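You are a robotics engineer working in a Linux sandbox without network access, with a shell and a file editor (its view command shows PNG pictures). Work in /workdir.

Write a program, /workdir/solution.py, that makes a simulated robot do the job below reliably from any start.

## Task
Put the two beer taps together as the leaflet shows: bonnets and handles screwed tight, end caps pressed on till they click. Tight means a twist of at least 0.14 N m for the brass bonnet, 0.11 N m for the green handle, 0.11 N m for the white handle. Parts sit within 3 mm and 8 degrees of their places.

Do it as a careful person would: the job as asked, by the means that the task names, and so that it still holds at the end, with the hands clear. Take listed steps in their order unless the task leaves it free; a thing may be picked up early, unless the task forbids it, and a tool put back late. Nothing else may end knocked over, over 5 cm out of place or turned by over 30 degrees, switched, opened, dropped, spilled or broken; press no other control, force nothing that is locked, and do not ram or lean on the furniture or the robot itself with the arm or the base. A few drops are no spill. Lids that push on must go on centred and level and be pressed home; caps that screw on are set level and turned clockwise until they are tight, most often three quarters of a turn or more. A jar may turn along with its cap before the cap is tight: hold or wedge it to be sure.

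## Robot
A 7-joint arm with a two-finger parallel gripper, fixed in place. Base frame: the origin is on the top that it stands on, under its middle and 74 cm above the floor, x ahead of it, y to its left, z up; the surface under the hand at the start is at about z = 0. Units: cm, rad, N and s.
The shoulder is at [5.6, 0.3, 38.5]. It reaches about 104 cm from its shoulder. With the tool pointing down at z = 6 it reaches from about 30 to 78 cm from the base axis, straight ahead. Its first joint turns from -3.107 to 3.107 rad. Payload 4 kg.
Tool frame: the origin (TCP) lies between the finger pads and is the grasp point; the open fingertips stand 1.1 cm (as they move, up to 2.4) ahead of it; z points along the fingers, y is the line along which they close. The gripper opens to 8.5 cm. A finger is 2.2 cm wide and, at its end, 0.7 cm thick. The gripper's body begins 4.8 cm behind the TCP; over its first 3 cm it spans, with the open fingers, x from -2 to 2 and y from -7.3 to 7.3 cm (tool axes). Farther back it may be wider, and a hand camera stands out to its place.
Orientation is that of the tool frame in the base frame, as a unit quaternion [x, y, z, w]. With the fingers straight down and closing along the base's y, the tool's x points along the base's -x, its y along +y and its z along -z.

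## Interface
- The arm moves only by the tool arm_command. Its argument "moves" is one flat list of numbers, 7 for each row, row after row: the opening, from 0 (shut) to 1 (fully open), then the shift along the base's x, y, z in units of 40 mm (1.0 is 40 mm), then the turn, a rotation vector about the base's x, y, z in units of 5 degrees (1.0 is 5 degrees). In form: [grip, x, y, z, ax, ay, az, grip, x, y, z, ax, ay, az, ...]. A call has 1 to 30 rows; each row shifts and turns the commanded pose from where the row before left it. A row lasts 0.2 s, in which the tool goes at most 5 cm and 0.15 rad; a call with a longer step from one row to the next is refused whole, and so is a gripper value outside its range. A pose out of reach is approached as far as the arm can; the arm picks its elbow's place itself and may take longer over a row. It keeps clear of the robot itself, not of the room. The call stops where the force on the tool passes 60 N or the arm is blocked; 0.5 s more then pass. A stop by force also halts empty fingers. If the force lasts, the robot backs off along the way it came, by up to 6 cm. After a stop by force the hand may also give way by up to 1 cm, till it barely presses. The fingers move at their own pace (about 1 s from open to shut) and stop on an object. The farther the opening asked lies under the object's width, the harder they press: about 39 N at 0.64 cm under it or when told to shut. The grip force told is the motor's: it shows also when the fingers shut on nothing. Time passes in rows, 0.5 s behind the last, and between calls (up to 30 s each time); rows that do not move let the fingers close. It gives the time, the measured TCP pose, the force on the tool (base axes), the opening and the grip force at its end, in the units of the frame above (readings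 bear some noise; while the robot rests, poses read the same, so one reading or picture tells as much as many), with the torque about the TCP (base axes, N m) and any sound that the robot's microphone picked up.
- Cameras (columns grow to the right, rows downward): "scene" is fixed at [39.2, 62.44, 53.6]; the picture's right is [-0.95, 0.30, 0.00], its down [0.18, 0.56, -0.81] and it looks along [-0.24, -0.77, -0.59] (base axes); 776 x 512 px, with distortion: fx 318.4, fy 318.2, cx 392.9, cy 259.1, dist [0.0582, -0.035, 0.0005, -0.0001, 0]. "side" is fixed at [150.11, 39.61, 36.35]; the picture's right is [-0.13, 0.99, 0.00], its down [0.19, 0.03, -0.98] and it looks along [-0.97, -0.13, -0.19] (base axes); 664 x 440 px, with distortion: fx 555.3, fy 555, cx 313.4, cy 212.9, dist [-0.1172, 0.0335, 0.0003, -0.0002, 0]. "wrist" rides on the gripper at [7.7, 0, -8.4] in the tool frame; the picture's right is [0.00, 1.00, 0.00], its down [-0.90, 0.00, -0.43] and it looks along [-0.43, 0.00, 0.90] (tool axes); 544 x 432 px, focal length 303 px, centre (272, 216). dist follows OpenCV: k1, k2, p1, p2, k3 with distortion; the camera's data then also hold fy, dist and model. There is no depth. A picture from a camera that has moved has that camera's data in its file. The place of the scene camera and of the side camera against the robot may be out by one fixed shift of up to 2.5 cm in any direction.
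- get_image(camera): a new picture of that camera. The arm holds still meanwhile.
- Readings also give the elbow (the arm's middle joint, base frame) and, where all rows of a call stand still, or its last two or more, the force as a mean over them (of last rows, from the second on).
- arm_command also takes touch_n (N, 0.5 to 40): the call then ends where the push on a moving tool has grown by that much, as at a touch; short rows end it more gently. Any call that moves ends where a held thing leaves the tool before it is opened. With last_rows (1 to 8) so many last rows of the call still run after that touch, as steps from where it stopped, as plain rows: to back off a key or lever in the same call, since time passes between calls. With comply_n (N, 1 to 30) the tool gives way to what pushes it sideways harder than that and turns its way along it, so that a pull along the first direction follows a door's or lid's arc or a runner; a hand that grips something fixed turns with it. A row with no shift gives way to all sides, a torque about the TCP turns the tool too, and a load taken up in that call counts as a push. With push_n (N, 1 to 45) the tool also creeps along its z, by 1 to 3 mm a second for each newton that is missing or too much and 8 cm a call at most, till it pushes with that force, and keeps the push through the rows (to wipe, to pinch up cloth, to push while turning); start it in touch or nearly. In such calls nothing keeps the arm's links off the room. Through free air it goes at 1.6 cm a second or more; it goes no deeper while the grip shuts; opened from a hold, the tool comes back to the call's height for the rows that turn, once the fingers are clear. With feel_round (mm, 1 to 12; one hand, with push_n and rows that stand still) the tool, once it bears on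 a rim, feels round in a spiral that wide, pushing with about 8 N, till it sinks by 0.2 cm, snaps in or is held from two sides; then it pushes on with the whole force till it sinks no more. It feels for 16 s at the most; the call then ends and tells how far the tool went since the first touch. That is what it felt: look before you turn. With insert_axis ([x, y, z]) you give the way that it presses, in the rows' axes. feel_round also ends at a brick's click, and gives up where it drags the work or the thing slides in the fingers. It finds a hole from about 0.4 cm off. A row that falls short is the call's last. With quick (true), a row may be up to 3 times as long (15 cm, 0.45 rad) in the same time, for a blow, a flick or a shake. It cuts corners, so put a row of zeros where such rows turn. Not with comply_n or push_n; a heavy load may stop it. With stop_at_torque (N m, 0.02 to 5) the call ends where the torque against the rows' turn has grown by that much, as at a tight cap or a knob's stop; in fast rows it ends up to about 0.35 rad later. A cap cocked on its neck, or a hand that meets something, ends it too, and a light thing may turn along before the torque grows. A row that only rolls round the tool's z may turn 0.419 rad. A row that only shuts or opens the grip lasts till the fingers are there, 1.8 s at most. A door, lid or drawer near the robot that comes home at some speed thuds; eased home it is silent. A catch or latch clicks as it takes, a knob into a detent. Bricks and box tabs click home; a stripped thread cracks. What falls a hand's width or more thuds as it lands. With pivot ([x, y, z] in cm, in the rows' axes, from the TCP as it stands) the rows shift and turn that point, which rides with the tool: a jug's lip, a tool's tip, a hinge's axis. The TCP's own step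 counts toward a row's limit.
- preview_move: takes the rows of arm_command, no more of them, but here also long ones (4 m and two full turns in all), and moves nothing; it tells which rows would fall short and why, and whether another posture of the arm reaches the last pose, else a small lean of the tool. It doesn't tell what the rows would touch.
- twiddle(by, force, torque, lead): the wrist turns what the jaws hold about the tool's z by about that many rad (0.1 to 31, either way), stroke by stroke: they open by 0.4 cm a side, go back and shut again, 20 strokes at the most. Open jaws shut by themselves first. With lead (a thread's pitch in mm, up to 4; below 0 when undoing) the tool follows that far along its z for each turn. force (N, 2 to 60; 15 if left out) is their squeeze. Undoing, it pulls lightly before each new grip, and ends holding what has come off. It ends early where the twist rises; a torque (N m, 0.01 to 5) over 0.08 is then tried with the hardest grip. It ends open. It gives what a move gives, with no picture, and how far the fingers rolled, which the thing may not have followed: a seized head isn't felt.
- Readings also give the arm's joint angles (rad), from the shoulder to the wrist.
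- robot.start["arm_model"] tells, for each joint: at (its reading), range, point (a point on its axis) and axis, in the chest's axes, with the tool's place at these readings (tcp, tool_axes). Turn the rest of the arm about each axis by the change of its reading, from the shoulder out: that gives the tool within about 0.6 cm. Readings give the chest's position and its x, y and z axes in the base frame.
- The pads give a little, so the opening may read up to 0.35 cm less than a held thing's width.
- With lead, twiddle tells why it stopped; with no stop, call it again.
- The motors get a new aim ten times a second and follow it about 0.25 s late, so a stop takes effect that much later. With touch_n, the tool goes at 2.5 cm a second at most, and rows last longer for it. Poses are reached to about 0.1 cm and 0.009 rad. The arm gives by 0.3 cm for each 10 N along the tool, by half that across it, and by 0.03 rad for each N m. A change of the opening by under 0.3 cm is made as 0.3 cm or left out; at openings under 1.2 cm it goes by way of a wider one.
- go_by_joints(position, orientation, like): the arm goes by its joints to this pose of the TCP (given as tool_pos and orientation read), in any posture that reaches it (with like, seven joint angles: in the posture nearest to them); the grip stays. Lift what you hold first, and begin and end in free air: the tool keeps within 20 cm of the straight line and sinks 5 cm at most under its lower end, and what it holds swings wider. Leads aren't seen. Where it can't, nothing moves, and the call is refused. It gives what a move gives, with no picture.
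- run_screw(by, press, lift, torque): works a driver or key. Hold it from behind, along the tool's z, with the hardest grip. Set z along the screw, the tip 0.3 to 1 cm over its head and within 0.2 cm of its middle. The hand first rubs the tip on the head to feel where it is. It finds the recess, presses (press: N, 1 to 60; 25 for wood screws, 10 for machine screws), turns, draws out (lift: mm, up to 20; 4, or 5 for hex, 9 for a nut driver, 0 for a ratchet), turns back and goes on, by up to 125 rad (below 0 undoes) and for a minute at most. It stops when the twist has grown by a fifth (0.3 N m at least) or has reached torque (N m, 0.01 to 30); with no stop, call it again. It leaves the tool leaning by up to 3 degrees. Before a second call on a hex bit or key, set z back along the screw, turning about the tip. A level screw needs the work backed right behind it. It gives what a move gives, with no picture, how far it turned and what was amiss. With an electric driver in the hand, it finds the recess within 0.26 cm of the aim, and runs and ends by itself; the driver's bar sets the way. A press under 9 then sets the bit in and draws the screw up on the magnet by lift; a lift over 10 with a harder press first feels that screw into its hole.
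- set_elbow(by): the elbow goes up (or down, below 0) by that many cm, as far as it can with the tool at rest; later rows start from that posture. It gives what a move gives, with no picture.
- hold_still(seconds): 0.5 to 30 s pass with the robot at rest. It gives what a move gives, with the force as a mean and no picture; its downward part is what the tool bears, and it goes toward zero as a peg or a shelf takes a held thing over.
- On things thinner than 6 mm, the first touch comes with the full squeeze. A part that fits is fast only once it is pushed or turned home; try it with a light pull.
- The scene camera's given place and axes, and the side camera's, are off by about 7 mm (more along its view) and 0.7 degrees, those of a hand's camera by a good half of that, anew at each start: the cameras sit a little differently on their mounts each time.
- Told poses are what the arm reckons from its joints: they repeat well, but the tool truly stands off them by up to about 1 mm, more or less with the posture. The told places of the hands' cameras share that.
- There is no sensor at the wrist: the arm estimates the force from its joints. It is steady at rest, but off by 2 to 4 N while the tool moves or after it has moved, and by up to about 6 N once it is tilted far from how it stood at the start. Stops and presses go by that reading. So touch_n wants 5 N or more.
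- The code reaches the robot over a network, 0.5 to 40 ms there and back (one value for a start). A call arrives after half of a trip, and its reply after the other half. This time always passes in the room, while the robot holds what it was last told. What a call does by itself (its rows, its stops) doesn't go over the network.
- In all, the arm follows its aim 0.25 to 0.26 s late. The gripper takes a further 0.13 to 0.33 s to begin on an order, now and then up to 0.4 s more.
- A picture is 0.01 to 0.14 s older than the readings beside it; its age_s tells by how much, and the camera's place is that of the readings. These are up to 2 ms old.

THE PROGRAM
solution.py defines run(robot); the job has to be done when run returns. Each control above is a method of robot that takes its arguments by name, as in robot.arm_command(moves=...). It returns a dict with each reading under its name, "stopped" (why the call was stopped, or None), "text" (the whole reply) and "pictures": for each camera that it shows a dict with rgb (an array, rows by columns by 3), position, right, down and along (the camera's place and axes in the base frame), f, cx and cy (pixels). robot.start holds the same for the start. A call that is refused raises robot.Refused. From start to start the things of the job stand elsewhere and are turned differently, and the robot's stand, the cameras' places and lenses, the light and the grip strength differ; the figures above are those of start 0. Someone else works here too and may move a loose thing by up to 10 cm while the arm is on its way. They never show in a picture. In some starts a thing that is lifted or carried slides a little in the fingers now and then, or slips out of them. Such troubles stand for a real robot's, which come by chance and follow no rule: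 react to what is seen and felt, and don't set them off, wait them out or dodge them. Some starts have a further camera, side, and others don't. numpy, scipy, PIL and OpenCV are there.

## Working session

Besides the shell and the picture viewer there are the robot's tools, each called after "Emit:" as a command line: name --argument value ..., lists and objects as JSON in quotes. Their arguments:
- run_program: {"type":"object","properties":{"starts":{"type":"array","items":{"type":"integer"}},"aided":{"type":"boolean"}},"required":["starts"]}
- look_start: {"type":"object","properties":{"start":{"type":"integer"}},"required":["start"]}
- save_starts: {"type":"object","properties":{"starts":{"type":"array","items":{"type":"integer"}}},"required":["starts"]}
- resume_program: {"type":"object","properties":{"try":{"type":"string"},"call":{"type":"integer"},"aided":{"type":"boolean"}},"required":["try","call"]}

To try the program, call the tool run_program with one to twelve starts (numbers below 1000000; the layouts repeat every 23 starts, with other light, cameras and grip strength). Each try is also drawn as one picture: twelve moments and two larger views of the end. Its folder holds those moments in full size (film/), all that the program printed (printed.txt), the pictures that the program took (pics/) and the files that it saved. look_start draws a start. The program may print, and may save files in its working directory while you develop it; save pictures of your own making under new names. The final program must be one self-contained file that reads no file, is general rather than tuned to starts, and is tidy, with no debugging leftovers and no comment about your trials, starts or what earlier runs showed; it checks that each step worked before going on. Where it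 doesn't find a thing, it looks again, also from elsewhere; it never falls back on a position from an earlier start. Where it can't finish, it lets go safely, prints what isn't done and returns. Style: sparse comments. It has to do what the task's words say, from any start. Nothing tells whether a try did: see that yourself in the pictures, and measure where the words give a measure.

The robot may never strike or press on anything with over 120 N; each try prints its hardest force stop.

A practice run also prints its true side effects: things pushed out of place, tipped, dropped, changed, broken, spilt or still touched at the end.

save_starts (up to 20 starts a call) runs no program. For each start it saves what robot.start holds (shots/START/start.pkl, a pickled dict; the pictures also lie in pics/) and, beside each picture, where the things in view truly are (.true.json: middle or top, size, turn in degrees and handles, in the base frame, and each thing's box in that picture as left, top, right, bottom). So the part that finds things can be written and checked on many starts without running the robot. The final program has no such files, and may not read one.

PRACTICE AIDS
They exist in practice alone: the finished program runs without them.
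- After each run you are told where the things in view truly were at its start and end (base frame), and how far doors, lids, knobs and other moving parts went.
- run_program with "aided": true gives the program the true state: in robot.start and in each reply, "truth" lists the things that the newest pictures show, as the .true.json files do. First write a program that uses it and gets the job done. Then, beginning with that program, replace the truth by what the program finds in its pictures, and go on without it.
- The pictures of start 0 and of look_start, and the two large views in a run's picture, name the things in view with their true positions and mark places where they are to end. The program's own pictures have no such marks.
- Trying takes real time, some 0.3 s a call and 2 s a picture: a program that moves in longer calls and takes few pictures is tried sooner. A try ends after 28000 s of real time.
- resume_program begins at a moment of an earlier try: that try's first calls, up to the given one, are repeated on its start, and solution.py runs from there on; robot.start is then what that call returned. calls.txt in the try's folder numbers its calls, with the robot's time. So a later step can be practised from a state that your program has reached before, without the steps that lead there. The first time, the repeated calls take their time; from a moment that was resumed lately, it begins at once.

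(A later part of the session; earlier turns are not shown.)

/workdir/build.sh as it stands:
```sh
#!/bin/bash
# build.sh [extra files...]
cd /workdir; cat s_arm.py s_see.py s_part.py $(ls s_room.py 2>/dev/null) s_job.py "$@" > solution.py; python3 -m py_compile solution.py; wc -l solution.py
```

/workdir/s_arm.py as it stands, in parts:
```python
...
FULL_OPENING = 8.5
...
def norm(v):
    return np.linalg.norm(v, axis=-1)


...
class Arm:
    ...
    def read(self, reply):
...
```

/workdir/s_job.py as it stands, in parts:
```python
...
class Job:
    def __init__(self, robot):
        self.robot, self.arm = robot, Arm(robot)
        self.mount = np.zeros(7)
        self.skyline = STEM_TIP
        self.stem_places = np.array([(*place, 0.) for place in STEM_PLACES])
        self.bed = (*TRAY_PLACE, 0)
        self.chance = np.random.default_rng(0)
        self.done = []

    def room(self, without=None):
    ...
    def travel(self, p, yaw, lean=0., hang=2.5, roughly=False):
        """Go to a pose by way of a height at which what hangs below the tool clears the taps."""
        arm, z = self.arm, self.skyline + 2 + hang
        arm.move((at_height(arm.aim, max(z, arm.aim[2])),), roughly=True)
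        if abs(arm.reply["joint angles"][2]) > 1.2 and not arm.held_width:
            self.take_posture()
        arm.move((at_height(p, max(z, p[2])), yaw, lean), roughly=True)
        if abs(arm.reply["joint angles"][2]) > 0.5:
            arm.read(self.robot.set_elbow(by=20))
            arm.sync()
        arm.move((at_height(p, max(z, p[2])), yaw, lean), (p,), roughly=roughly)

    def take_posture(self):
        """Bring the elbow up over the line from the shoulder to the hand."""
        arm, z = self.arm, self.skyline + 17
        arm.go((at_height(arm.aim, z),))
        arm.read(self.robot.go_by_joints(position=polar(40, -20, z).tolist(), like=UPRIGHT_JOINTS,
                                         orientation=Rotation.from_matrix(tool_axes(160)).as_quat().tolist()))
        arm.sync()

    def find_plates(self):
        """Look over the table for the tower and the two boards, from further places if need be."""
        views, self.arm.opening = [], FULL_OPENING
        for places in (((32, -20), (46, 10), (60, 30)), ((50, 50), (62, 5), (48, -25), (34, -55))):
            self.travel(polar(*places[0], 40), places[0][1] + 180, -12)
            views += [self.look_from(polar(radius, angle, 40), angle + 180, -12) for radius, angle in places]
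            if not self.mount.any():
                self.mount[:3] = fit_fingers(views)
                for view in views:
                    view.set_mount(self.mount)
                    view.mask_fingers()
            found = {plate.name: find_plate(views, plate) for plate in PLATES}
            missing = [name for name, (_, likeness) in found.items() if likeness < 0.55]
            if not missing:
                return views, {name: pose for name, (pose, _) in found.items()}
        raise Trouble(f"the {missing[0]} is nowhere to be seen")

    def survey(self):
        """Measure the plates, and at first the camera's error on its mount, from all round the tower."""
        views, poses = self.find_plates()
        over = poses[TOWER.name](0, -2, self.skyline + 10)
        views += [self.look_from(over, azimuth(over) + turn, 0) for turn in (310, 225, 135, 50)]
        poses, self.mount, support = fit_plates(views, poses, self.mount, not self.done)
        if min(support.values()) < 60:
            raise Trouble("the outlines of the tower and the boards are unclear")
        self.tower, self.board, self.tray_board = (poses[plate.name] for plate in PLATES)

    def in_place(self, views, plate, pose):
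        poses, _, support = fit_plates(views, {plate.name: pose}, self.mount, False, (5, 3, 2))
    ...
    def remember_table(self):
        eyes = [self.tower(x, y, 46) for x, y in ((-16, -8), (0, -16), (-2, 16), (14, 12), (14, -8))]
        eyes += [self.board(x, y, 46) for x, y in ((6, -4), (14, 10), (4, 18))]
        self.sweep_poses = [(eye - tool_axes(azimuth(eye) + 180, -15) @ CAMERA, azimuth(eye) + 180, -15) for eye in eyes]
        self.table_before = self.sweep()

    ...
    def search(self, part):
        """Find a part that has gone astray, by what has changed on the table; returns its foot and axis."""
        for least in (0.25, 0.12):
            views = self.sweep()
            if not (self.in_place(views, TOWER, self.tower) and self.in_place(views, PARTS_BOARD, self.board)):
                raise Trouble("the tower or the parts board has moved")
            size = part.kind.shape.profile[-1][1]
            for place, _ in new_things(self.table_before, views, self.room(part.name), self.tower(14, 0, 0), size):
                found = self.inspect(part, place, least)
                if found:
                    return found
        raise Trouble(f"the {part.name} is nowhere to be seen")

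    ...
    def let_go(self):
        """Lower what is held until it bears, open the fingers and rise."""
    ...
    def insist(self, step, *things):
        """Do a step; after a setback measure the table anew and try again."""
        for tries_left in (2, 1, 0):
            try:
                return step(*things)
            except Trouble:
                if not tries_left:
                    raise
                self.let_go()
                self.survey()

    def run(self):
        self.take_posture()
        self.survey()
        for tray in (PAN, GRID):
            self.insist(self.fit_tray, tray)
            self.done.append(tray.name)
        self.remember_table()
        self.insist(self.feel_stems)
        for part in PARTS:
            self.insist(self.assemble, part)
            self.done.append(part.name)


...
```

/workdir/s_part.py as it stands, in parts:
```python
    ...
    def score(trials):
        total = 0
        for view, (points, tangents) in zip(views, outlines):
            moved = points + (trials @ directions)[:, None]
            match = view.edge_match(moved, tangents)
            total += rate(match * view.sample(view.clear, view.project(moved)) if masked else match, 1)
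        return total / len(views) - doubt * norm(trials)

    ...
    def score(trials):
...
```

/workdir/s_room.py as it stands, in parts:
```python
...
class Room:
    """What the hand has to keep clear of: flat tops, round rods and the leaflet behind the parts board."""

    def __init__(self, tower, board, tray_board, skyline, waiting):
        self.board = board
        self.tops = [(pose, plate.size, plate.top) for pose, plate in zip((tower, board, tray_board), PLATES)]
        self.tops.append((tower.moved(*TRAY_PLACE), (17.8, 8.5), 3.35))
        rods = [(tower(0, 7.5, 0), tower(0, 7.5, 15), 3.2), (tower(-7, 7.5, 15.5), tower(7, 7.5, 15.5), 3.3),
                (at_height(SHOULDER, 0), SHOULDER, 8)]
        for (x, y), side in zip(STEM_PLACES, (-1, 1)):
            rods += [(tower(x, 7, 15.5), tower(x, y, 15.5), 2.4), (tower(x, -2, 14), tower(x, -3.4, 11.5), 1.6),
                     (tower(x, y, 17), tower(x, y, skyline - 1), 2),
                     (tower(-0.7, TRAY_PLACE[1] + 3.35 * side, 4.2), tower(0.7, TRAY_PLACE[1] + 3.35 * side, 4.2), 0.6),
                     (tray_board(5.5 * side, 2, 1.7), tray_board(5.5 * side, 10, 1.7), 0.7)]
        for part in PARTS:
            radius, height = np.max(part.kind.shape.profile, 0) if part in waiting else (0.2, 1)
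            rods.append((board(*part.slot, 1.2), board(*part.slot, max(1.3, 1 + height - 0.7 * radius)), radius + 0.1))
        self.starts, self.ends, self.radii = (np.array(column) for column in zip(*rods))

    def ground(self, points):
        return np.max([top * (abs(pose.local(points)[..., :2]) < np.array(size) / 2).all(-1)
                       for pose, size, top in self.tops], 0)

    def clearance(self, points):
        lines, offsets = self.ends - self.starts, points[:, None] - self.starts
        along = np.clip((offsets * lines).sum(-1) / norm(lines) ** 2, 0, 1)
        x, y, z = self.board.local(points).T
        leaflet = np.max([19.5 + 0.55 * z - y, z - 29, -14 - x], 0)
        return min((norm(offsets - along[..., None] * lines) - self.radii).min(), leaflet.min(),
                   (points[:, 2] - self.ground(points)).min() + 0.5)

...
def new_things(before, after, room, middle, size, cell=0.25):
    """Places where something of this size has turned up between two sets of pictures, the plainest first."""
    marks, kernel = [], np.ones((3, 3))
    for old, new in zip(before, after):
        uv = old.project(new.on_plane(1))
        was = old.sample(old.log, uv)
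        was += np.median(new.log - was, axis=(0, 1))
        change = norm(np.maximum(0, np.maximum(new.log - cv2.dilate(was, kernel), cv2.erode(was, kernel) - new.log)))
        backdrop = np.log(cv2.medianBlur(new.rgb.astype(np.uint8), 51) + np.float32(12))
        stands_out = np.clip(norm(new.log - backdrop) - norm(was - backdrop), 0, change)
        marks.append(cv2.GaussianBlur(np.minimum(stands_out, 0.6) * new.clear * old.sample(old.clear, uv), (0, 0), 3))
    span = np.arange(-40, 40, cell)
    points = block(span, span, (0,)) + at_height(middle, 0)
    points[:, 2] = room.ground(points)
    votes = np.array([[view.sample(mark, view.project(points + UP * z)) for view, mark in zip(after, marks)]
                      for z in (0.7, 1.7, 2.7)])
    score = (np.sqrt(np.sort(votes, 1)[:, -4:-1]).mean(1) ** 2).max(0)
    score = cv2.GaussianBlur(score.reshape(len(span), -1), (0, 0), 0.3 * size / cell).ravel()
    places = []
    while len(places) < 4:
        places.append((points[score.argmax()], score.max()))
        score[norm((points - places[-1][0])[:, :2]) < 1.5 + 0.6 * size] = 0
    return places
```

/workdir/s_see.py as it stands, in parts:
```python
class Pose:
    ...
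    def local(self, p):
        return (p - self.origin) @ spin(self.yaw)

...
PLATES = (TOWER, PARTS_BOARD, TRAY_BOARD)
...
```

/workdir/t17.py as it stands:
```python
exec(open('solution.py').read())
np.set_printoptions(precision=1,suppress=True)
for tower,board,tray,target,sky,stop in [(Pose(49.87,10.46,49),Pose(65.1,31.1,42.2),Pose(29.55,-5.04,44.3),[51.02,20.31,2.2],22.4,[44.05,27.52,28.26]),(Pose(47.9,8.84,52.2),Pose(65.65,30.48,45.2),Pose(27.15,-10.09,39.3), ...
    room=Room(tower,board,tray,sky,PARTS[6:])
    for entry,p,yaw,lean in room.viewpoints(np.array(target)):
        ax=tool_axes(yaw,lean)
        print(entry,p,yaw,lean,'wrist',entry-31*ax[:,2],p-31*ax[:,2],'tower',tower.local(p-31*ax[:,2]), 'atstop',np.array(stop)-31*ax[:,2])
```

View /workdir/runs/036_start22/film.png

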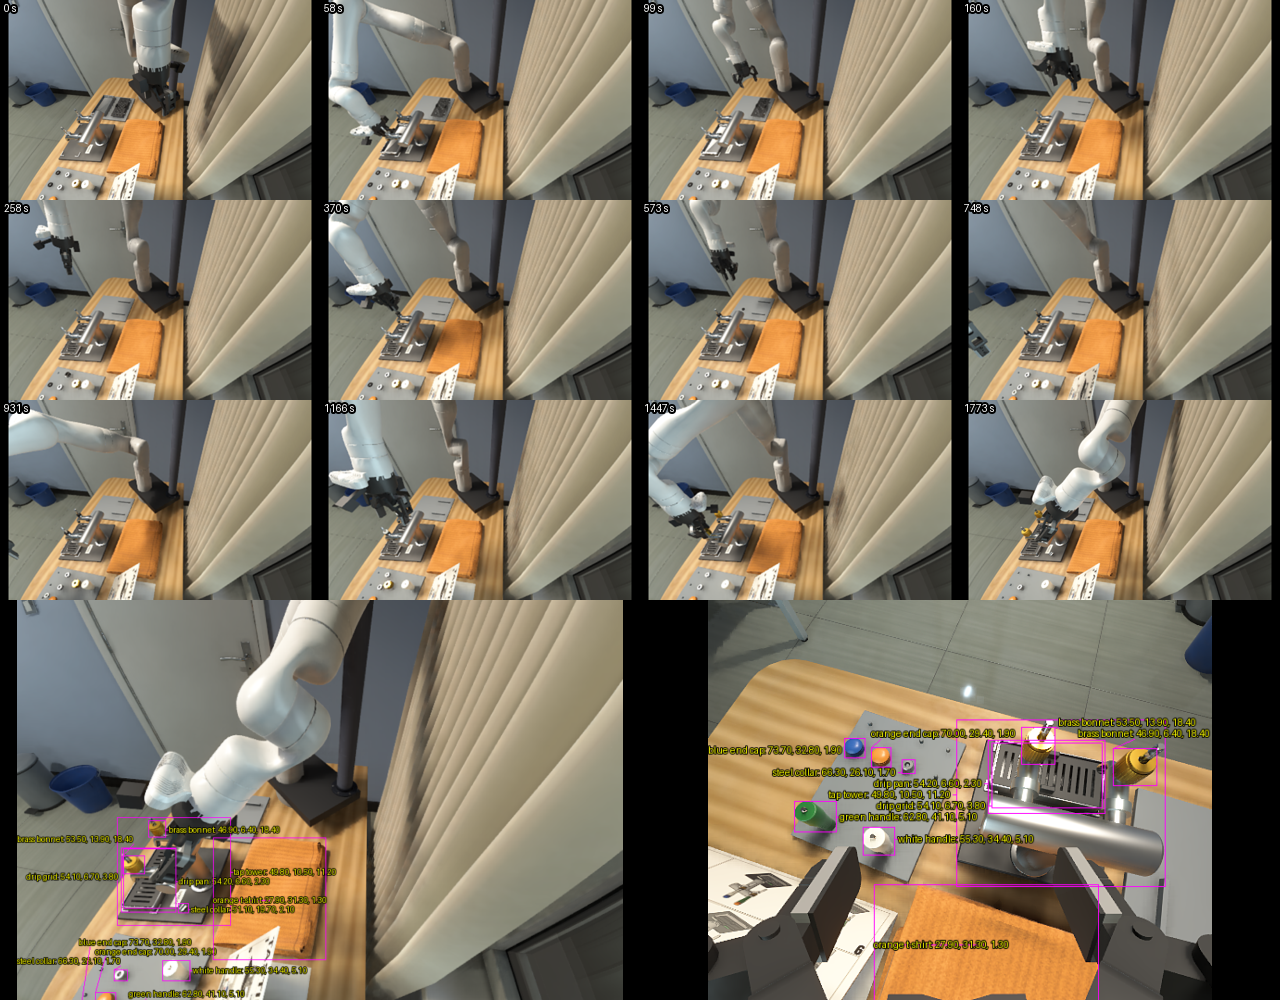

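```bash
cd /workdir; python3 - <<'E'
import re
p='s_room.py'; s=open(p).read()
s=s.replace('''    """What the hand has to keep clear of: flat tops, round rods and the leaflet behind the parts board."""''','''    """What the hand has to keep clear of: flat tops, round rods, the leaflet and whatever is behind the table."""''')
s=s.replace("        self.board = board\n","        self.tower, self.board = tower, board\n")
s=s.replace('''                   (points[:, 2] - self.ground(points)).min() + 0.5)''','''                   (points[:, 2] - self.ground(points)).min() + 0.5, 32 - self.tower.local(points)[:, 1].max())''')
s=s.replace('''        places.append((points[score.argmax()], score.max()))
        score[norm((points - places[-1][0])[:, :2]) < 1.5 + 0.6 * size] = 0''','''        places.append(points[score.argmax()])
        score[norm((points - places[-1])[:, :2]) < 1.5 + 0.6 * size] = 0''')
open(p,'w').write(s)
p='s_job.py'; s=open(p).read()
s=s.replace("for place, _ in new_things(","for place in new_things(")
s=s.replace('''        views, self.arm.opening = [], FULL_OPENING
''','''        views = []
        if not self.arm.held_width:
            self.arm.opening = FULL_OPENING
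''')
s=s.replace('''        self.tower, self.board, self.tray_board = (poses[plate.name] for plate in PLATES)
''','''        self.tower, self.board, self.tray_board = (poses[plate.name] for plate in PLATES)
        self.surveyed = True
''')
s=s.replace('''        self.done = []
''','''        self.surveyed, self.done = False, []
''')
s=s.replace('''            try:
                return step(*things)
            except Trouble:
                if not tries_left:
                    raise
                self.let_go()
                self.survey()
''','''            try:
                if not self.surveyed:
                    self.survey()
                return step(*things)
            except Trouble:
                if not tries_left:
                    raise
                self.let_go()
                self.surveyed = False
''')
s=s.replace('''        self.take_posture()
        self.survey()
        for tray''','''        self.take_posture()
        for tray''')
s=s.replace('''        self.remember_table()
        self.insist(self.feel''','''        self.insist(self.remember_table)
        self.insist(self.feel''')
open(p,'w').write(s)
E
./build.sh d_log.py; python3 t17.py; rm -f log.txt meta.pkl
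```

```text
1336 solution.py
[55.1 22.2 28.7] [54.5 21.9 23.9] 204.2816986205413 10 wrist [60.  24.4 59.2] [59.4 24.1 54.4] tower [16.5  1.7 54.4] atstop [49.  29.7 58.8]
[47.4 22.9 28.7] [47.9 22.5 23.9] 324.2816986205413 10 wrist [43.  26.1 59.2] [43.5 25.7 54.4] tower [ 7.3 14.8 54.4] atstop [39.7 30.7 58.8]
[35.8 -2.9 15.3] [36.3  0.1 11.8] 259.41971357365924 -50 wrist [ 31.4 -26.2  35.2] [ 32.  -23.2  31.8] tower [-35.1  -7.1  31.8] atstop [26.5 -5.3 33. ]
[35.  14.4 28.7] [35.5 13.9 23.9] 319.41971357365924 10 wrist [30.9 17.9 59.2] [31.5 17.4 54.4] tower [-3.3 18.3 54.4] atstop [26.8 21.6 43.6]
```

Emit:
run_program --starts '[23,24,25,26,27,28,29,30,31,32,33,34]' --aided true

```text
start 23: the program ran to its end; ended at 1051 s after 443 calls; force stops 0; side effects: none; picture: runs/037_start23/film.png
truly, at the start (base frame, cm): tap tower middle [49.4, 12.8, 11.2], turned 42.0 degrees; drip pan middle [35.0, -12.7, 2.1], turned 30.0 degrees; drip grid middle [28.7, -1.9, 3.1], turned 30.0 degrees; rubber seal middle [67.5, 18.0, 1.4], turned 45.0 degrees; friction ring middle [74.6, 25.1, 1.4], turned 45.0 degrees; steel collar middle [63.6, 21.9, 1.7], turned 45.0 degrees; rubber seal middle [71.1, 21.6, 1.4], turned 45.0 degrees; friction ring middle [78.1, 28.6, 1.4], turned 45.0 degrees; steel collar middle [67.2, 25.5, 1.7], turned 45.0 degrees; brass bonnet middle [60.8, 28.3, 2.4], turned 45.0 degrees; green handle middle [62.9, 40.3, 5.1], turned 45.0 degrees; orange end cap middle [70.7, 29.0, 1.9], turned 45.0 degrees; brass bonnet middle [67.9, 35.4, 2.4], turned 45.0 degrees; white handle middle [55.9, 33.2, 5.1], turned 45.0 degrees; blue end cap middle [74.2, 32.5, 1.9], turned 45.0 degrees; left curtain middle [14.2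, 59.9, 43.4], slid to 64.46 (shut 0.0, open 80.6)
truly, at the end (base frame, cm): tap tower middle [49.6, 12.8, 11.2], turned 43.0 degrees; drip pan middle [53.6, 8.5, 2.3], turned 43.0 degrees; drip grid middle [53.5, 8.6, 3.8], turned 43.0 degrees; rubber seal middle [46.3, 9.0, 18.1], turned 47.0 degrees; friction ring middle [46.3, 9.1, 18.9], turned 69.0 degrees; steel collar middle [46.3, 9.0, 20.5], turned 67.0 degrees; rubber seal middle [53.6, 15.9, 18.1], turned 45.0 degrees; friction ring middle [53.6, 15.8, 18.9], turned 68.0 degrees; steel collar middle [53.5, 15.8, 20.5], turned 66.0 degrees; brass bonnet middle [46.3, 9.0, 18.4], turned 79.0 degrees; green handle middle [46.3, 9.0, 25.3], turned 56.0 degrees; orange end cap middle [46.3, 9.0, 29.6], turned 64.0 degrees; brass bonnet middle [53.6, 15.8, 18.4], turned 45.0 degrees; white handle middle [53.6, 15.8, 25.3], turned 55.0 degrees; blue end cap middle [53.6, 15.8, 29.6], turned 62.0 degrees; tap parts board middle [65.7, 30.4, 1.1], turned 45.0 degrees
truly, parts that move: left curtain slides from 0 (shut) to 806 (open) mm: 644.6 at the start, 644.6 to 644.6 on the way, 644.6 at the end

start 24: the program ran to its end; ended at 1029 s after 453 calls; force stops 0; side effects: none; picture: runs/037_start24/film.png
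truly, at the start (base frame, cm): tap tower middle [51.9, 10.3, 11.2], turned 42.0 degrees; drip pan middle [31.4, -14.6, 2.1], turned 48.0 degrees; drip grid middle [22.1, -6.2, 3.1], turned 48.0 degrees; rubber seal middle [67.5, 18.1, 1.4], turned 45.0 degrees; friction ring middle [74.6, 25.1, 1.4], turned 45.0 degrees; steel collar middle [63.6, 21.9, 1.7], turned 45.0 degrees; rubber seal middle [71.1, 21.6, 1.4], turned 45.0 degrees; friction ring middle [78.1, 28.7, 1.4], turned 45.0 degrees; steel collar middle [67.2, 25.5, 1.7], turned 45.0 degrees; brass bonnet middle [60.8, 28.3, 2.4], turned 45.0 degrees; green handle middle [62.9, 40.3, 5.1], turned 45.0 degrees; orange end cap middle [70.7, 29.0, 1.9], turned 45.0 degrees; brass bonnet middle [67.9, 35.4, 2.4], turned 45.0 degrees; white handle middle [55.8, 33.3, 5.1], turned 45.0 degrees; blue end cap middle [74.2, 32.6, 1.9], turned 45.0 degrees; orange t-shirt middle [27.9, 31.3, 1.3], its own corners (two of the hem, then the upper outer ends) [[16.6, 32.6, 2.5], [26.8, 42.9, 2.4], [23.3, 29.7, 1.0], [30.0, 34.8, 0.5]], the middle of its top edge [34.3, 25.0, 0.6], 22% lying open
truly, at the end (base frame, cm): tap tower middle [51.9, 10.3, 11.2], turned 42.0 degrees; drip pan middle [55.7, 5.9, 2.3], turned 42.0 degrees; drip grid middle [55.8, 5.9, 3.8], turned 42.0 degrees; rubber seal middle [48.5, 6.6, 18.1], turned 95.0 degrees; friction ring middle [48.4, 6.6, 18.9], turned 83.0 degrees; steel collar middle [48.4, 6.7, 20.5], turned 66.0 degrees; rubber seal middle [56.0, 13.3, 18.1], turned 63.0 degrees; friction ring middle [56.0, 13.2, 18.9], turned 65.0 degrees; steel collar middle [55.9, 13.3, 20.5], turned 64.0 degrees; brass bonnet middle [48.5, 6.6, 18.4], turned 81.0 degrees; green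 handle middle [48.5, 6.6, 25.3], turned 55.0 degrees; orange end cap middle [48.5, 6.6, 29.6], turned 63.0 degrees; brass bonnet middle [56.0, 13.3, 18.4], turned 42.0 degrees; white handle middle [56.0, 13.3, 25.3], turned 54.0 degrees; blue end cap middle [56.0, 13.3, 29.6], turned 61.0 degrees; tap parts board middle [65.7, 30.4, 1.1], turned 45.0 degrees

start 25: the program ran to its end; ended at 1041 s after 471 calls; force stops 0; side effects: none; picture: runs/037_start25/film.png
truly, at the start (base frame, cm): tap tower middle [49.2, 12.6, 11.2], turned 46.0 degrees; drip pan middle [32.5, -16.7, 2.1], turned 34.0 degrees; drip grid middle [25.6, -6.3, 3.1], turned 34.0 degrees; rubber seal middle [67.5, 18.1, 1.4], turned 45.0 degrees; friction ring middle [74.6, 25.1, 1.4], turned 45.0 degrees; steel collar middle [63.6, 21.9, 1.7], turned 45.0 degrees; rubber seal middle [71.1, 21.6, 1.4], turned 45.0 degrees; friction ring middle [78.1, 28.7, 1.4], turned 45.0 degrees; steel collar middle [67.2, 25.5, 1.7], turned 45.0 degrees; brass bonnet middle [60.8, 28.3, 2.4], turned 45.0 degrees; green handle middle [62.9, 40.3, 5.1], turned 45.0 degrees; orange end cap middle [70.7, 29.0, 1.9], turned 45.0 degrees; brass bonnet middle [67.9, 35.4, 2.4], turned 45.0 degrees; white handle middle [55.8, 33.3, 5.1], turned 45.0 degrees; blue end cap middle [74.2, 32.6, 1.9], turned 45.0 degrees; left curtain middle [14.2, 59.9, 43.4], slid to 64.46 (shut 0.0, open 80.6)
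truly, at the end (base frame, cm): tap tower middle [49.2, 12.6, 11.2], turned 46.0 degrees; drip pan middle [53.3, 8.6, 2.3], turned 47.0 degrees; drip grid middle [53.3, 8.7, 3.8], turned 47.0 degrees; rubber seal middle [46.1, 8.6, 18.1], turned 108.0 degrees; friction ring middle [46.1, 8.6, 18.9], turned 71.0 degrees; steel collar middle [46.0, 8.6, 20.5], turned 73.0 degrees; rubber seal middle [53.0, 15.9, 18.1], turned 110.0 degrees; friction ring middle [53.0, 15.9, 18.9], turned 74.0 degrees; steel collar middle [53.0, 15.8, 20.5], turned 70.0 degrees; brass bonnet middle [46.1, 8.6, 18.4], turned 82.0 degrees; green handle middle [46.1, 8.6, 25.3], turned 59.0 degrees; orange end cap middle [46.1, 8.6, 29.6], turned 70.0 degrees; brass bonnet middle [53.0, 15.9, 18.4], turned 176.0 degrees; white handle middle [53.0, 15.9, 25.3], turned 61.0 degrees; blue end cap middle [53.0, 15.9, 29.6], turned 66.0 degrees; tap parts board middle [65.7, 30.4, 1.1], turned 45.0 degrees
truly, parts that move: left curtain slides from 0 (shut) to 806 (open) mm: 644.6 at the start, 644.6 to 644.6 on the way, 644.6 at the end

start 26: the program ran to its end; ended at 1272 s after 590 calls; force stops 0; side effects: none; picture: runs/037_start26/film.png
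truly, at the start (base frame, cm): tap tower middle [46.2, 9.6, 11.2], turned 41.0 degrees; drip pan middle [34.6, -15.4, 2.1], turned 40.0 degrees; drip grid middle [26.5, -5.8, 3.1], turned 40.0 degrees; rubber seal middle [67.1, 18.6, 1.4], turned 46.0 degrees; friction ring middle [74.1, 25.7, 1.4], turned 46.0 degrees; steel collar middle [63.2, 22.5, 1.7], turned 46.0 degrees; rubber seal middle [70.6, 22.2, 1.4], turned 46.0 degrees; friction ring middle [77.6, 29.3, 1.4], turned 46.0 degrees; steel collar middle [66.7, 26.0, 1.7], turned 46.0 degrees; brass bonnet middle [60.3, 28.8, 2.4], turned 46.0 degrees; green handle middle [62.3, 40.8, 5.1], turned 46.0 degrees; orange end cap middle [70.2, 29.6, 1.9], turned 46.0 degrees; brass bonnet middle [67.3, 35.9, 2.4], turned 46.0 degrees; white handle middle [55.3, 33.7, 5.1], turned 46.0 degrees; blue end cap middle [73.7, 33.2, 1.9], turned 46.0 degrees; drip tray board middle [30.4, -10.4, 1.1], turned 40.0 degrees
truly, at the end (base frame, cm): tap tower middle [46.2, 9.6, 11.2], turned 41.0 degrees; drip pan middle [50.0, 5.1, 2.3], turned 41.0 degrees; drip grid middle [50.0, 5.1, 3.8], turned 41.0 degrees; rubber seal middle [42.8, 6.0, 18.1], turned 95.0 degrees; friction ring middle [42.8, 5.9, 18.9], turned 66.0 degrees; steel collar middle [42.8, 6.0, 20.5], turned 65.0 degrees; rubber seal middle [50.4, 12.4, 18.1], turned 93.0 degrees; friction ring middle [50.3, 12.5, 18.9], turned 64.0 degrees; steel collar middle [50.3, 12.5, 20.5], turned 64.0 degrees; brass bonnet middle [42.8, 5.9, 18.4], turned 75.0 degrees; green handle middle [42.8, 5.9, 25.3], turned 52.0 degrees; orange end cap middle [42.8, 5.9, 29.6], turned 63.0 degrees; brass bonnet middle [50.4, 12.5, 18.4], turned 42.0 degrees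; white handle middle [50.4, 12.5, 25.3], turned 51.0 degrees; blue end cap middle [50.4, 12.5, 29.6], turned -60.0 degrees

start 27: the program ran to its end; ended at 1018 s after 438 calls; force stops 0; side effects: none; picture: runs/037_start27/film.png
truly, at the start (base frame, cm): tap tower middle [48.9, 14.3, 11.2], turned 48.0 degrees; drip pan middle [34.8, -13.4, 2.1], turned 38.0 degrees; drip grid middle [27.1, -3.6, 3.1], turned 38.0 degrees; rubber seal middle [67.5, 18.1, 1.4], turned 45.0 degrees; friction ring middle [74.6, 25.1, 1.4], turned 45.0 degrees; steel collar middle [63.6, 21.9, 1.7], turned 45.0 degrees; rubber seal middle [71.1, 21.6, 1.4], turned 45.0 degrees; friction ring middle [78.1, 28.7, 1.4], turned 45.0 degrees; steel collar middle [67.2, 25.5, 1.7], turned 45.0 degrees; brass bonnet middle [60.8, 28.3, 2.4], turned 45.0 degrees; green handle middle [62.9, 40.3, 5.1], turned 45.0 degrees; orange end cap middle [70.7, 29.0, 1.9], turned 45.0 degrees; brass bonnet middle [67.9, 35.4, 2.4], turned 45.0 degrees; white handle middle [55.8, 33.3, 5.1], turned 45.0 degrees; blue end cap middle [74.2, 32.6, 1.9], turned 45.0 degrees; drip tray board middle [30.8, -8.3, 1.1], turned 38.0 degrees
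truly, at the end (base frame, cm): tap tower middle [48.9, 14.3, 11.2], turned 48.0 degrees; drip pan middle [53.3, 10.4, 2.3], turned 48.0 degrees; drip grid middle [53.2, 10.4, 3.8], turned 48.0 degrees; rubber seal middle [46.0, 10.2, 18.1], turned 62.0 degrees; friction ring middle [45.9, 10.2, 18.9], turned 83.0 degrees; steel collar middle [46.0, 10.2, 20.5], turned 73.0 degrees; rubber seal middle [52.7, 17.7, 18.1], turned 111.0 degrees; friction ring middle [52.6, 17.6, 18.9], turned 85.0 degrees; steel collar middle [52.7, 17.7, 20.5], turned 70.0 degrees; brass bonnet middle [45.9, 10.2, 18.4], turned 88.0 degrees; green handle middle [45.9, 10.2, 25.3], turned 59.0 degrees; orange end cap middle [45.9, 10.2, 29.6], turned 69.0 degrees; brass bonnet middle [52.6, 17.6, 18.4], turned 52.0 degrees; white handle middle [52.6, 17.6, 25.3], turned 61.0 degrees; blue end cap middle [52.6, 17.6, 29.6], turned 67.0 degrees; tap parts board middle [65.6, 30.4, 1.1], turned 45.0 degrees

start 28: the program ran to its end; ended at 1017 s after 439 calls; force stops 0; side effects: none; picture: runs/037_start28/film.png
truly, at the start (base frame, cm): tap tower middle [48.4, 10.5, 11.2], turned 52.0 degrees; drip pan middle [32.0, -15.4, 2.1], turned 32.0 degrees; drip grid middle [25.5, -4.8, 3.1], turned 32.0 degrees; rubber seal middle [67.5, 18.1, 1.4], turned 45.0 degrees; friction ring middle [74.6, 25.1, 1.4], turned 45.0 degrees; steel collar middle [63.6, 21.9, 1.7], turned 45.0 degrees; rubber seal middle [71.1, 21.6, 1.4], turned 45.0 degrees; friction ring middle [78.1, 28.7, 1.4], turned 45.0 degrees; steel collar middle [67.2, 25.5, 1.7], turned 45.0 degrees; brass bonnet middle [60.8, 28.3, 2.4], turned 45.0 degrees; green handle middle [62.9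, 40.3, 5.1], turned 45.0 degrees; orange end cap middle [70.7, 29.0, 1.9], turned 45.0 degrees; brass bonnet middle [67.9, 35.4, 2.4], turned 45.0 degrees; white handle middle [55.8, 33.3, 5.1], turned 45.0 degrees; blue end cap middle [74.2, 32.6, 1.9], turned 45.0 degrees; drip tray board middle [28.6, -9.9, 1.1], turned 32.0 degrees
truly, at the end (base frame, cm): tap tower middle [48.4, 10.5, 11.2], turned 52.0 degrees; drip pan middle [53.0, 6.9, 2.3], turned 52.0 degrees; drip grid middle [52.9, 7.1, 3.8], turned 52.0 degrees; rubber seal middle [45.7, 6.3, 18.1], turned 56.0 degrees; friction ring middle [45.7, 6.3, 18.9], turned 77.0 degrees; steel collar middle [45.7, 6.3, 20.5], turned 77.0 degrees; rubber seal middle [51.9, 14.2, 18.1], turned 112.0 degrees; friction ring middle [51.9, 14.2, 18.9], turned 75.0 degrees; steel collar middle [51.9, 14.2, 20.5], turned 88.0 degrees; brass bonnet middle [45.7, 6.3, 18.4], turned 88.0 degrees; green handle middle [45.7, 6.3, 25.3], turned 65.0 degrees; orange end cap middle [45.7, 6.3, 29.6], turned 76.0 degrees; brass bonnet middle [51.9, 14.2, 18.4], turned 52.0 degrees; white handle middle [51.9, 14.2, 25.3], turned 68.0 degrees; blue end cap middle [51.9, 14.2, 29.6], turned 73.0 degrees

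start 29: the program ran to its end; ended at 1017 s after 441 calls; force stops 0; side effects: none; picture: runs/037_start29/film.png
truly, at the start (base frame, cm): tap tower middle [51.3, 8.3, 11.2], turned 36.0 degrees; drip pan middle [32.3, -16.3, 2.1], turned 46.0 degrees; drip grid middle [23.3, -7.6, 3.1], turned 46.0 degrees; rubber seal middle [67.5, 18.1, 1.4], turned 45.0 degrees; friction ring middle [74.6, 25.1, 1.4], turned 45.0 degrees; steel collar middle [63.6, 21.9, 1.7], turned 45.0 degrees; rubber seal middle [71.1, 21.6, 1.4], turned 45.0 degrees; friction ring middle [78.1, 28.7, 1.4], turned 45.0 degrees; steel collar middle [67.2, 25.5, 1.7], turned 45.0 degrees; brass bonnet middle [60.8, 28.3, 2.4], turned 45.0 degrees; green handle middle [62.9, 40.3, 5.1], turned 45.0 degrees; orange end cap middle [70.7, 29.0, 1.9], turned 45.0 degrees; brass bonnet middle [67.9, 35.4, 2.4], turned 45.0 degrees; white handle middle [55.8, 33.3, 5.1], turned 45.0 degrees; blue end cap middle [74.2, 32.6, 1.9], turned 45.0 degrees; orange t-shirt middle [27.9, 31.3, 1.3], its own corners (two of the hem, then the upper outer ends) [[16.6, 32.6, 2.5], [26.8, 42.9, 2.4], [23.3, 29.7, 1.0], [30.0, 34.8, 0.5]], the middle of its top edge [34.3, 25.0, 0.6], 22% lying open
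truly, at the end (base frame, cm): tap tower middle [51.3, 8.3, 11.2], turned 36.0 degrees; drip pan middle [54.8, 3.5, 2.3], turned 36.0 degrees; drip grid middle [54.7, 3.7, 3.8], turned 36.0 degrees; rubber seal middle [47.6, 4.9, 18.1], turned 91.0 degrees; friction ring middle [47.5, 5.0, 18.9], turned 70.0 degrees; steel collar middle [47.6, 5.0, 20.5], turned 60.0 degrees; rubber seal middle [55.8, 10.8, 18.1], turned 37.0 degrees; friction ring middle [55.7, 10.8, 18.9], turned 59.0 degrees; steel collar middle [55.7, 10.8, 20.5], turned 58.0 degrees; brass bonnet middle [47.6, 4.9, 18.4], turned 72.0 degrees; green handle middle [47.6, 4.9, 25.3], turned 49.0 degrees; orange end cap middle [47.6, 4.9, 29.6], turned 57.0 degrees; brass bonnet middle [55.7, 10.8, 18.4], turned 39.0 degrees; white handle middle [55.7, 10.8, 25.3], turned 49.0 degrees; blue end cap middle [55.7, 10.8, 29.6], turned 55.0 degrees

start 30: the program ran to its end; ended at 984 s after 432 calls; force stops 0; side effects: none; picture: runs/037_start30/film.png
truly, at the start (base frame, cm): tap tower middle [46.9, 11.4, 11.2], turned 47.0 degrees; drip pan middle [32.0, -11.9, 2.1], turned 47.0 degrees; drip grid middle [22.8, -3.4, 3.1], turned 47.0 degrees; rubber seal middle [67.5, 18.1, 1.4], turned 45.0 degrees; friction ring middle [74.6, 25.1, 1.4], turned 45.0 degrees; steel collar middle [63.6, 21.9, 1.7], turned 45.0 degrees; rubber seal middle [71.1, 21.6, 1.4], turned 45.0 degrees; friction ring middle [78.1, 28.7, 1.4], turned 45.0 degrees; steel collar middle [67.2, 25.5, 1.7], turned 45.0 degrees; brass bonnet middle [60.8, 28.3, 2.4], turned 45.0 degrees; green handle middle [62.9, 40.3, 5.1], turned 45.0 degrees; orange end cap middle [70.7, 29.0, 1.9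], turned 45.0 degrees; brass bonnet middle [67.9, 35.4, 2.4], turned 45.0 degrees; white handle middle [55.8, 33.3, 5.1], turned 45.0 degrees; blue end cap middle [74.2, 32.6, 1.9], turned 45.0 degrees; drip tray board middle [27.2, -7.5, 1.1], turned 47.0 degrees
truly, at the end (base frame, cm): tap tower middle [46.9, 11.4, 11.2], turned 47.0 degrees; drip pan middle [51.1, 7.4, 2.3], turned 47.0 degrees; drip grid middle [51.1, 7.4, 3.8], turned 48.0 degrees; rubber seal middle [43.8, 7.5, 18.1], turned 51.0 degrees; friction ring middle [43.8, 7.5, 18.9], turned 73.0 degrees; steel collar middle [43.7, 7.5, 20.5], turned 74.0 degrees; rubber seal middle [50.7, 14.7, 18.1], turned 106.0 degrees; friction ring middle [50.6, 14.7, 18.9], turned 52.0 degrees; steel collar middle [50.6, 14.7, 20.5], turned 70.0 degrees; brass bonnet middle [43.8, 7.4, 18.4], turned 82.0 degrees; green handle middle [43.8, 7.4, 25.3], turned 60.0 degrees; orange end cap middle [43.8, 7.4, 29.6], turned 68.0 degrees; brass bonnet middle [50.7, 14.7, 18.4], turned 49.0 degrees; white handle middle [50.7, 14.7, 25.3], turned 58.0 degrees; blue end cap middle [50.7, 14.7, 29.6], turned 68.0 degrees

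start 31: the program ran to its end; ended at 975 s after 436 calls; force stops 0; side effects: none; picture: runs/037_start31/film.png
truly, at the start (base frame, cm): tap tower middle [48.5, 10.6, 11.2], turned 51.0 degrees; drip pan middle [32.8, -15.3, 2.1], turned 49.0 degrees; drip grid middle [23.4, -7.0, 3.1], turned 49.0 degrees; rubber seal middle [66.8, 18.7, 1.4], turned 44.0 degrees; friction ring middle [74.1, 25.6, 1.4], turned 44.0 degrees; steel collar middle [63.0, 22.7, 1.7], turned 44.0 degrees; rubber seal middle [70.4, 22.2, 1.4], turned 44.0 degrees; friction ring middle [77.7, 29.1, 1.4], turned 44.0 degrees; steel collar middle [66.7, 26.2, 1.7], turned 44.0 degrees; brass bonnet middle [60.4, 29.2, 2.4], turned 44.0 degrees; green handle middle [62.8, 41.1, 5.1], turned 44.0 degrees; orange end cap middle [70.3, 29.6, 1.9], turned 44.0 degrees; brass bonnet middle [67.6, 36.1, 2.4], turned 44.0 degrees; white handle middle [55.5, 34.2, 5.1], turned 44.0 degrees; blue end cap middle [73.9, 33.1, 1.9], turned 44.0 degrees; drip tray board middle [27.9, -11.0, 1.1], turned 49.0 degrees
truly, at the end (base frame, cm): tap tower middle [48.5, 10.6, 11.2], turned 51.0 degrees; drip pan middle [53.0, 6.8, 2.3], turned 51.0 degrees; drip grid middle [53.0, 6.9, 3.8], turned 51.0 degrees; rubber seal middle [45.8, 6.4, 18.1], turned 64.0 degrees; friction ring middle [45.7, 6.4, 18.9], turned 88.0 degrees; steel collar middle [45.7, 6.4, 20.5], turned 73.0 degrees; rubber seal middle [52.1, 14.1, 18.1], turned 114.0 degrees; friction ring middle [52.0, 14.2, 18.9], turned 84.0 degrees; steel collar middle [52.0, 14.1, 20.5], turned 71.0 degrees; brass bonnet middle [45.7, 6.4, 18.4], turned 51.0 degrees; green handle middle [45.7, 6.4, 25.3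], turned 60.0 degrees; orange end cap middle [45.7, 6.4, 29.6], turned 70.0 degrees; brass bonnet middle [52.0, 14.1, 18.4], turned 51.0 degrees; white handle middle [52.0, 14.1, 25.3], turned 61.0 degrees; blue end cap middle [52.0, 14.1, 29.6], turned 69.0 degrees

start 32: the program ran to its end; ended at 977 s after 430 calls; force stops 0; side effects: none; picture: runs/037_start32/film.png
truly, at the start (base frame, cm): tap tower middle [50.8, 8.5, 11.2], turned 56.0 degrees; drip pan middle [34.9, -13.5, 2.1], turned 57.0 degrees; drip grid middle [24.4, -6.7, 3.1], turned 57.0 degrees; rubber seal middle [67.5, 18.1, 1.4], turned 45.0 degrees; friction ring middle [74.6, 25.1, 1.4], turned 45.0 degrees; steel collar middle [63.6, 21.9, 1.7], turned 45.0 degrees; rubber seal middle [71.1, 21.6, 1.4], turned 45.0 degrees; friction ring middle [78.1, 28.7, 1.4], turned 45.0 degrees; steel collar middle [67.2, 25.5, 1.7], turned 45.0 degrees; brass bonnet middle [60.8, 28.3, 2.4], turned 45.0 degrees; green handle middle [62.9, 40.3, 5.1], turned 45.0 degrees; orange end cap middle [70.7, 29.0, 1.9], turned 45.0 degrees; brass bonnet middle [67.9, 35.4, 2.4], turned 45.0 degrees; white handle middle [55.8, 33.3, 5.1], turned 45.0 degrees; blue end cap middle [74.2, 32.6, 1.9], turned 45.0 degrees; drip tray board middle [29.4, -10.0, 1.1], turned 57.0 degrees
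truly, at the end (base frame, cm): tap tower middle [50.8, 8.4, 11.2], turned 56.0 degrees; drip pan middle [55.7, 5.1, 2.3], turned 56.0 degrees; drip grid middle [55.6, 5.2, 3.8], turned 56.0 degrees; rubber seal middle [48.5, 4.0, 18.1], turned 116.0 degrees; friction ring middle [48.5, 4.0, 18.9], turned 77.0 degrees; steel collar middle [48.4, 4.0, 20.5], turned 81.0 degrees; rubber seal middle [54.1, 12.3, 18.1], turned 59.0 degrees; friction ring middle [54.0, 12.3, 18.9], turned 80.0 degrees; steel collar middle [54.0, 12.3, 20.5], turned 79.0 degrees; brass bonnet middle [48.5, 4.0, 18.4], turned 93.0 degrees; green handle middle [48.5, 4.0, 25.3], turned 69.0 degrees; orange end cap middle [48.5, 4.0, 29.6], turned 77.0 degrees; brass bonnet middle [54.0, 12.3, 18.4], turned 56.0 degrees; white handle middle [54.0, 12.3, 25.3], turned 69.0 degrees; blue end cap middle [54.0, 12.3, 29.6], turned 77.0 degrees

start 33: the program ran to its end; ended at 1099 s after 505 calls; force stops 0; side effects: none; picture: runs/037_start33/film.png
truly, at the start (base frame, cm): tap tower middle [49.6, 9.4, 11.2], turned 51.0 degrees; drip pan middle [34.8, -12.3, 2.1], turned 41.0 degrees; drip grid middle [26.5, -2.9, 3.1], turned 41.0 degrees; rubber seal middle [67.5, 18.0, 1.4], turned 45.0 degrees; friction ring middle [74.6, 25.1, 1.4], turned 45.0 degrees; steel collar middle [63.6, 21.9, 1.7], turned 45.0 degrees; rubber seal middle [71.1, 21.6, 1.4], turned 45.0 degrees; friction ring middle [78.1, 28.6, 1.4], turned 45.0 degrees; steel collar middle [67.2, 25.5, 1.7], turned 45.0 degrees; brass bonnet middle [60.8, 28.3, 2.4], turned 45.0 degrees; green handle middle [62.9, 40.3, 5.1], turned 45.0 degrees; orange end cap middle [70.7, 29.0, 1.9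], turned 45.0 degrees; brass bonnet middle [67.9, 35.4, 2.4], turned 45.0 degrees; white handle middle [55.9, 33.2, 5.1], turned 45.0 degrees; blue end cap middle [74.2, 32.5, 1.9], turned 45.0 degrees; orange t-shirt middle [27.9, 31.3, 1.3], its own corners (two of the hem, then the upper outer ends) [[16.6, 32.6, 2.5], [26.8, 42.9, 2.4], [23.3, 29.7, 1.0], [30.1, 34.7, 0.5]], the middle of its top edge [34.3, 25.0, 0.6], 22% lying open
truly, at the end (base frame, cm): tap tower middle [49.6, 9.4, 11.2], turned 51.0 degrees; drip pan middle [54.1, 5.7, 2.3], turned 52.0 degrees; drip grid middle [54.1, 5.7, 3.8], turned 52.0 degrees; rubber seal middle [46.9, 5.2, 18.1], turned 105.0 degrees; friction ring middle [46.8, 5.1, 18.9], turned 77.0 degrees; steel collar middle [46.9, 5.1, 20.5], turned 76.0 degrees; rubber seal middle [53.2, 13.0, 18.1], turned 53.0 degrees; friction ring middle [53.1, 13.0, 18.9], turned 75.0 degrees; steel collar middle [53.1, 13.0, 20.5], turned 74.0 degrees; brass bonnet middle [46.9, 5.2, 18.4], turned 85.0 degrees; green handle middle [46.9, 5.2, 25.3], turned 64.0 degrees; orange end cap middle [46.9, 5.2, 29.6], turned 72.0 degrees; brass bonnet middle [53.1, 13.0, 18.4], turned 67.0 degrees; white handle middle [53.1, 13.0, 25.3], turned 67.0 degrees; blue end cap middle [53.1, 13.0, 29.7], turned 71.0 degrees
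truly, parts that move: left curtain slides from 0 (shut) to 806 (open) mm: 644.6 at the start, 644.6 to 644.6 on the way, 644.6 at the end

start 34: the program ran to its end; ended at 1471 s after 707 calls; force stops 0; side effects: none; picture: runs/037_start34/film.png
truly, at the start (base frame, cm): tap tower middle [47.8, 10.6, 11.2], turned 33.0 degrees; drip pan middle [34.3, -14.1, 2.1], turned 55.0 degrees; drip grid middle [24.1, -6.9, 3.1], turned 55.0 degrees; rubber seal middle [67.5, 18.1, 1.4], turned 45.0 degrees; friction ring middle [74.6, 25.1, 1.4], turned 45.0 degrees; steel collar middle [63.6, 21.9, 1.7], turned 45.0 degrees; rubber seal middle [71.1, 21.6, 1.4], turned 45.0 degrees; friction ring middle [78.1, 28.7, 1.4], turned 45.0 degrees; steel collar middle [67.2, 25.5, 1.7], turned 45.0 degrees; brass bonnet middle [60.8, 28.3, 2.4], turned 45.0 degrees; green handle middle [62.9, 40.3, 5.1], turned 45.0 degrees; orange end cap middle [70.7, 29.0, 1.9], turned 45.0 degrees; brass bonnet middle [67.9, 35.4, 2.4], turned 45.0 degrees; white handle middle [55.8, 33.3, 5.1], turned 45.0 degrees; blue end cap middle [74.2, 32.6, 1.9], turned 45.0 degrees; tap parts board middle [65.7, 30.4, 1.1], turned 45.0 degrees
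truly, at the end (base frame, cm): tap tower middle [46.7, 10.0, 11.2], turned 29.0 degrees; drip pan middle [49.6, 5.0, 2.3], turned 29.0 degrees; drip grid middle [49.4, 5.1, 3.8], turned 29.0 degrees; rubber seal middle [42.6, 7.0, 18.1], turned 83.0 degrees; friction ring middle [42.5, 7.1, 18.9], turned 56.0 degrees; steel collar middle [42.6, 7.1, 20.5], turned 55.0 degrees; rubber seal middle [51.3, 12.0, 18.1], turned -69.0 degrees; friction ring middle [51.2, 12.0, 18.9], turned 53.0 degrees; steel collar middle [51.3, 11.9, 20.5], turned 53.0 degrees; brass bonnet middle [42.6, 7.1, 18.4], turned 35.0 degrees; green handle middle [42.6, 7.1, 25.3], turned 42.0 degrees; orange end cap middle [42.6, 7.1, 29.6], turned 51.0 degrees; brass bonnet middle [51.3, 12.0, 18.4], turned 34.0 degrees; white handle middle [51.3, 12.0, 25.3], turned 43.0 degrees; blue end cap middle [51.3, 12.0, 29.6], turned 50.0 degrees
```

```bash
cd /workdir; for s in 23 24 25 26 27 28 29 30 31 32 33 34; do echo "--- $s: $(cat runs/037_start$s/printed.txt | head -3)"; grep "^==" runs/037_start$s/log.txt | awk '{printf "%s ", $(NF-2)}'; echo; grep "!!" runs/037_start$s/log.txt | cut -c1-150; done
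```

```text
--- 23: 
19 42 115 144 173 199 225 253 280 305 331 358 386 414 
--- 24: 
19 42 128 159 188 213 238 266 293 319 345 372 399 425 
--- 25: 
19 55 134 164 204 229 255 283 311 336 362 389 416 443 
--- 26: 
19 55 127 155 183 209 234 262 289 314 340 367 394 420 
    !! carry Slipped it slipped out of the fingers TRUE [59.9, 34.0, 2.0] y63.0 t170 rel [  5.42 -11.37  34.27] j[0.5 0.1]
  !! thread Slipped it slipped out of the fingers TRUE [59.9, 34.0, 2.0] y63.0 t170 rel [  5.42 -11.37  34.27] j[0.5 0.1]
--- 27: 
19 54 114 143 173 199 225 253 280 305 330 357 384 410 
  !! grasp_tray Slipped the drip pan is no longer there TRUE [32.1, -11.2, 2.1] y39.0 t0 rel [-0.93 -7.94  5.55] j[ 0.8 -0.2]
--- 28: 
19 42 115 144 174 199 224 252 280 305 331 358 385 411 
--- 29: 
19 42 115 145 175 201 226 254 281 306 331 358 386 413 
--- 30: 
19 42 108 137 167 193 218 245 272 298 323 350 377 403 
--- 31: 
19 42 115 144 174 199 224 251 278 303 328 355 382 408 
--- 32: 
19 42 105 135 164 189 214 242 270 296 321 348 375 401 
--- 33: 
19 42 118 146 175 200 225 253 346 371 396 423 450 476 
      !! take Slipped the fingers missed it TRUE [60.3, 36.7, 2.4] y49.0 t0 rel [-4.47 -6.28  1.71] j[ 1.4 -0.1]
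    !! pick Slipped the fingers missed it TRUE [60.3, 36.7, 2.4] y49.0 t0 rel [-4.47 -6.28  1.71] j[ 1.4 -0.1]
  !! fetch Slipped the fingers missed it TRUE [60.3, 36.7, 2.4] y49.0 t0 rel [-4.47 -6.28  1.71] j[ 1.4 -0.1]
--- 34: 
19 42 176 204 287 435 461 487 515 544 570 596 624 652 678 
    !! search Trouble the tower or the parts board has moved TRUE [56.5, 23.0, 0.9] y12.0 t90 rel [-18.55  17.06  31.19] j[ 0.7 -0.5]
  !! fetch Trouble the tower or the parts board has moved TRUE [56.5, 23.0, 0.9] y12.0 t90 rel [-18.55  17.06  31.19] j[ 0.7 -0.5]
!! assemble Trouble the tower or the parts board has moved TRUE [56.5, 23.0, 0.9] y12.0 t90 rel [-18.55  17.06  31.19] j[ 0.7 -0.5]
  !! regrip Slipped the fingers missed it TRUE [51.3, 12.1, 18.1] y-69.0 t179 rel [0.07 0.02 4.39] j[ 0.6 -0.1]
```

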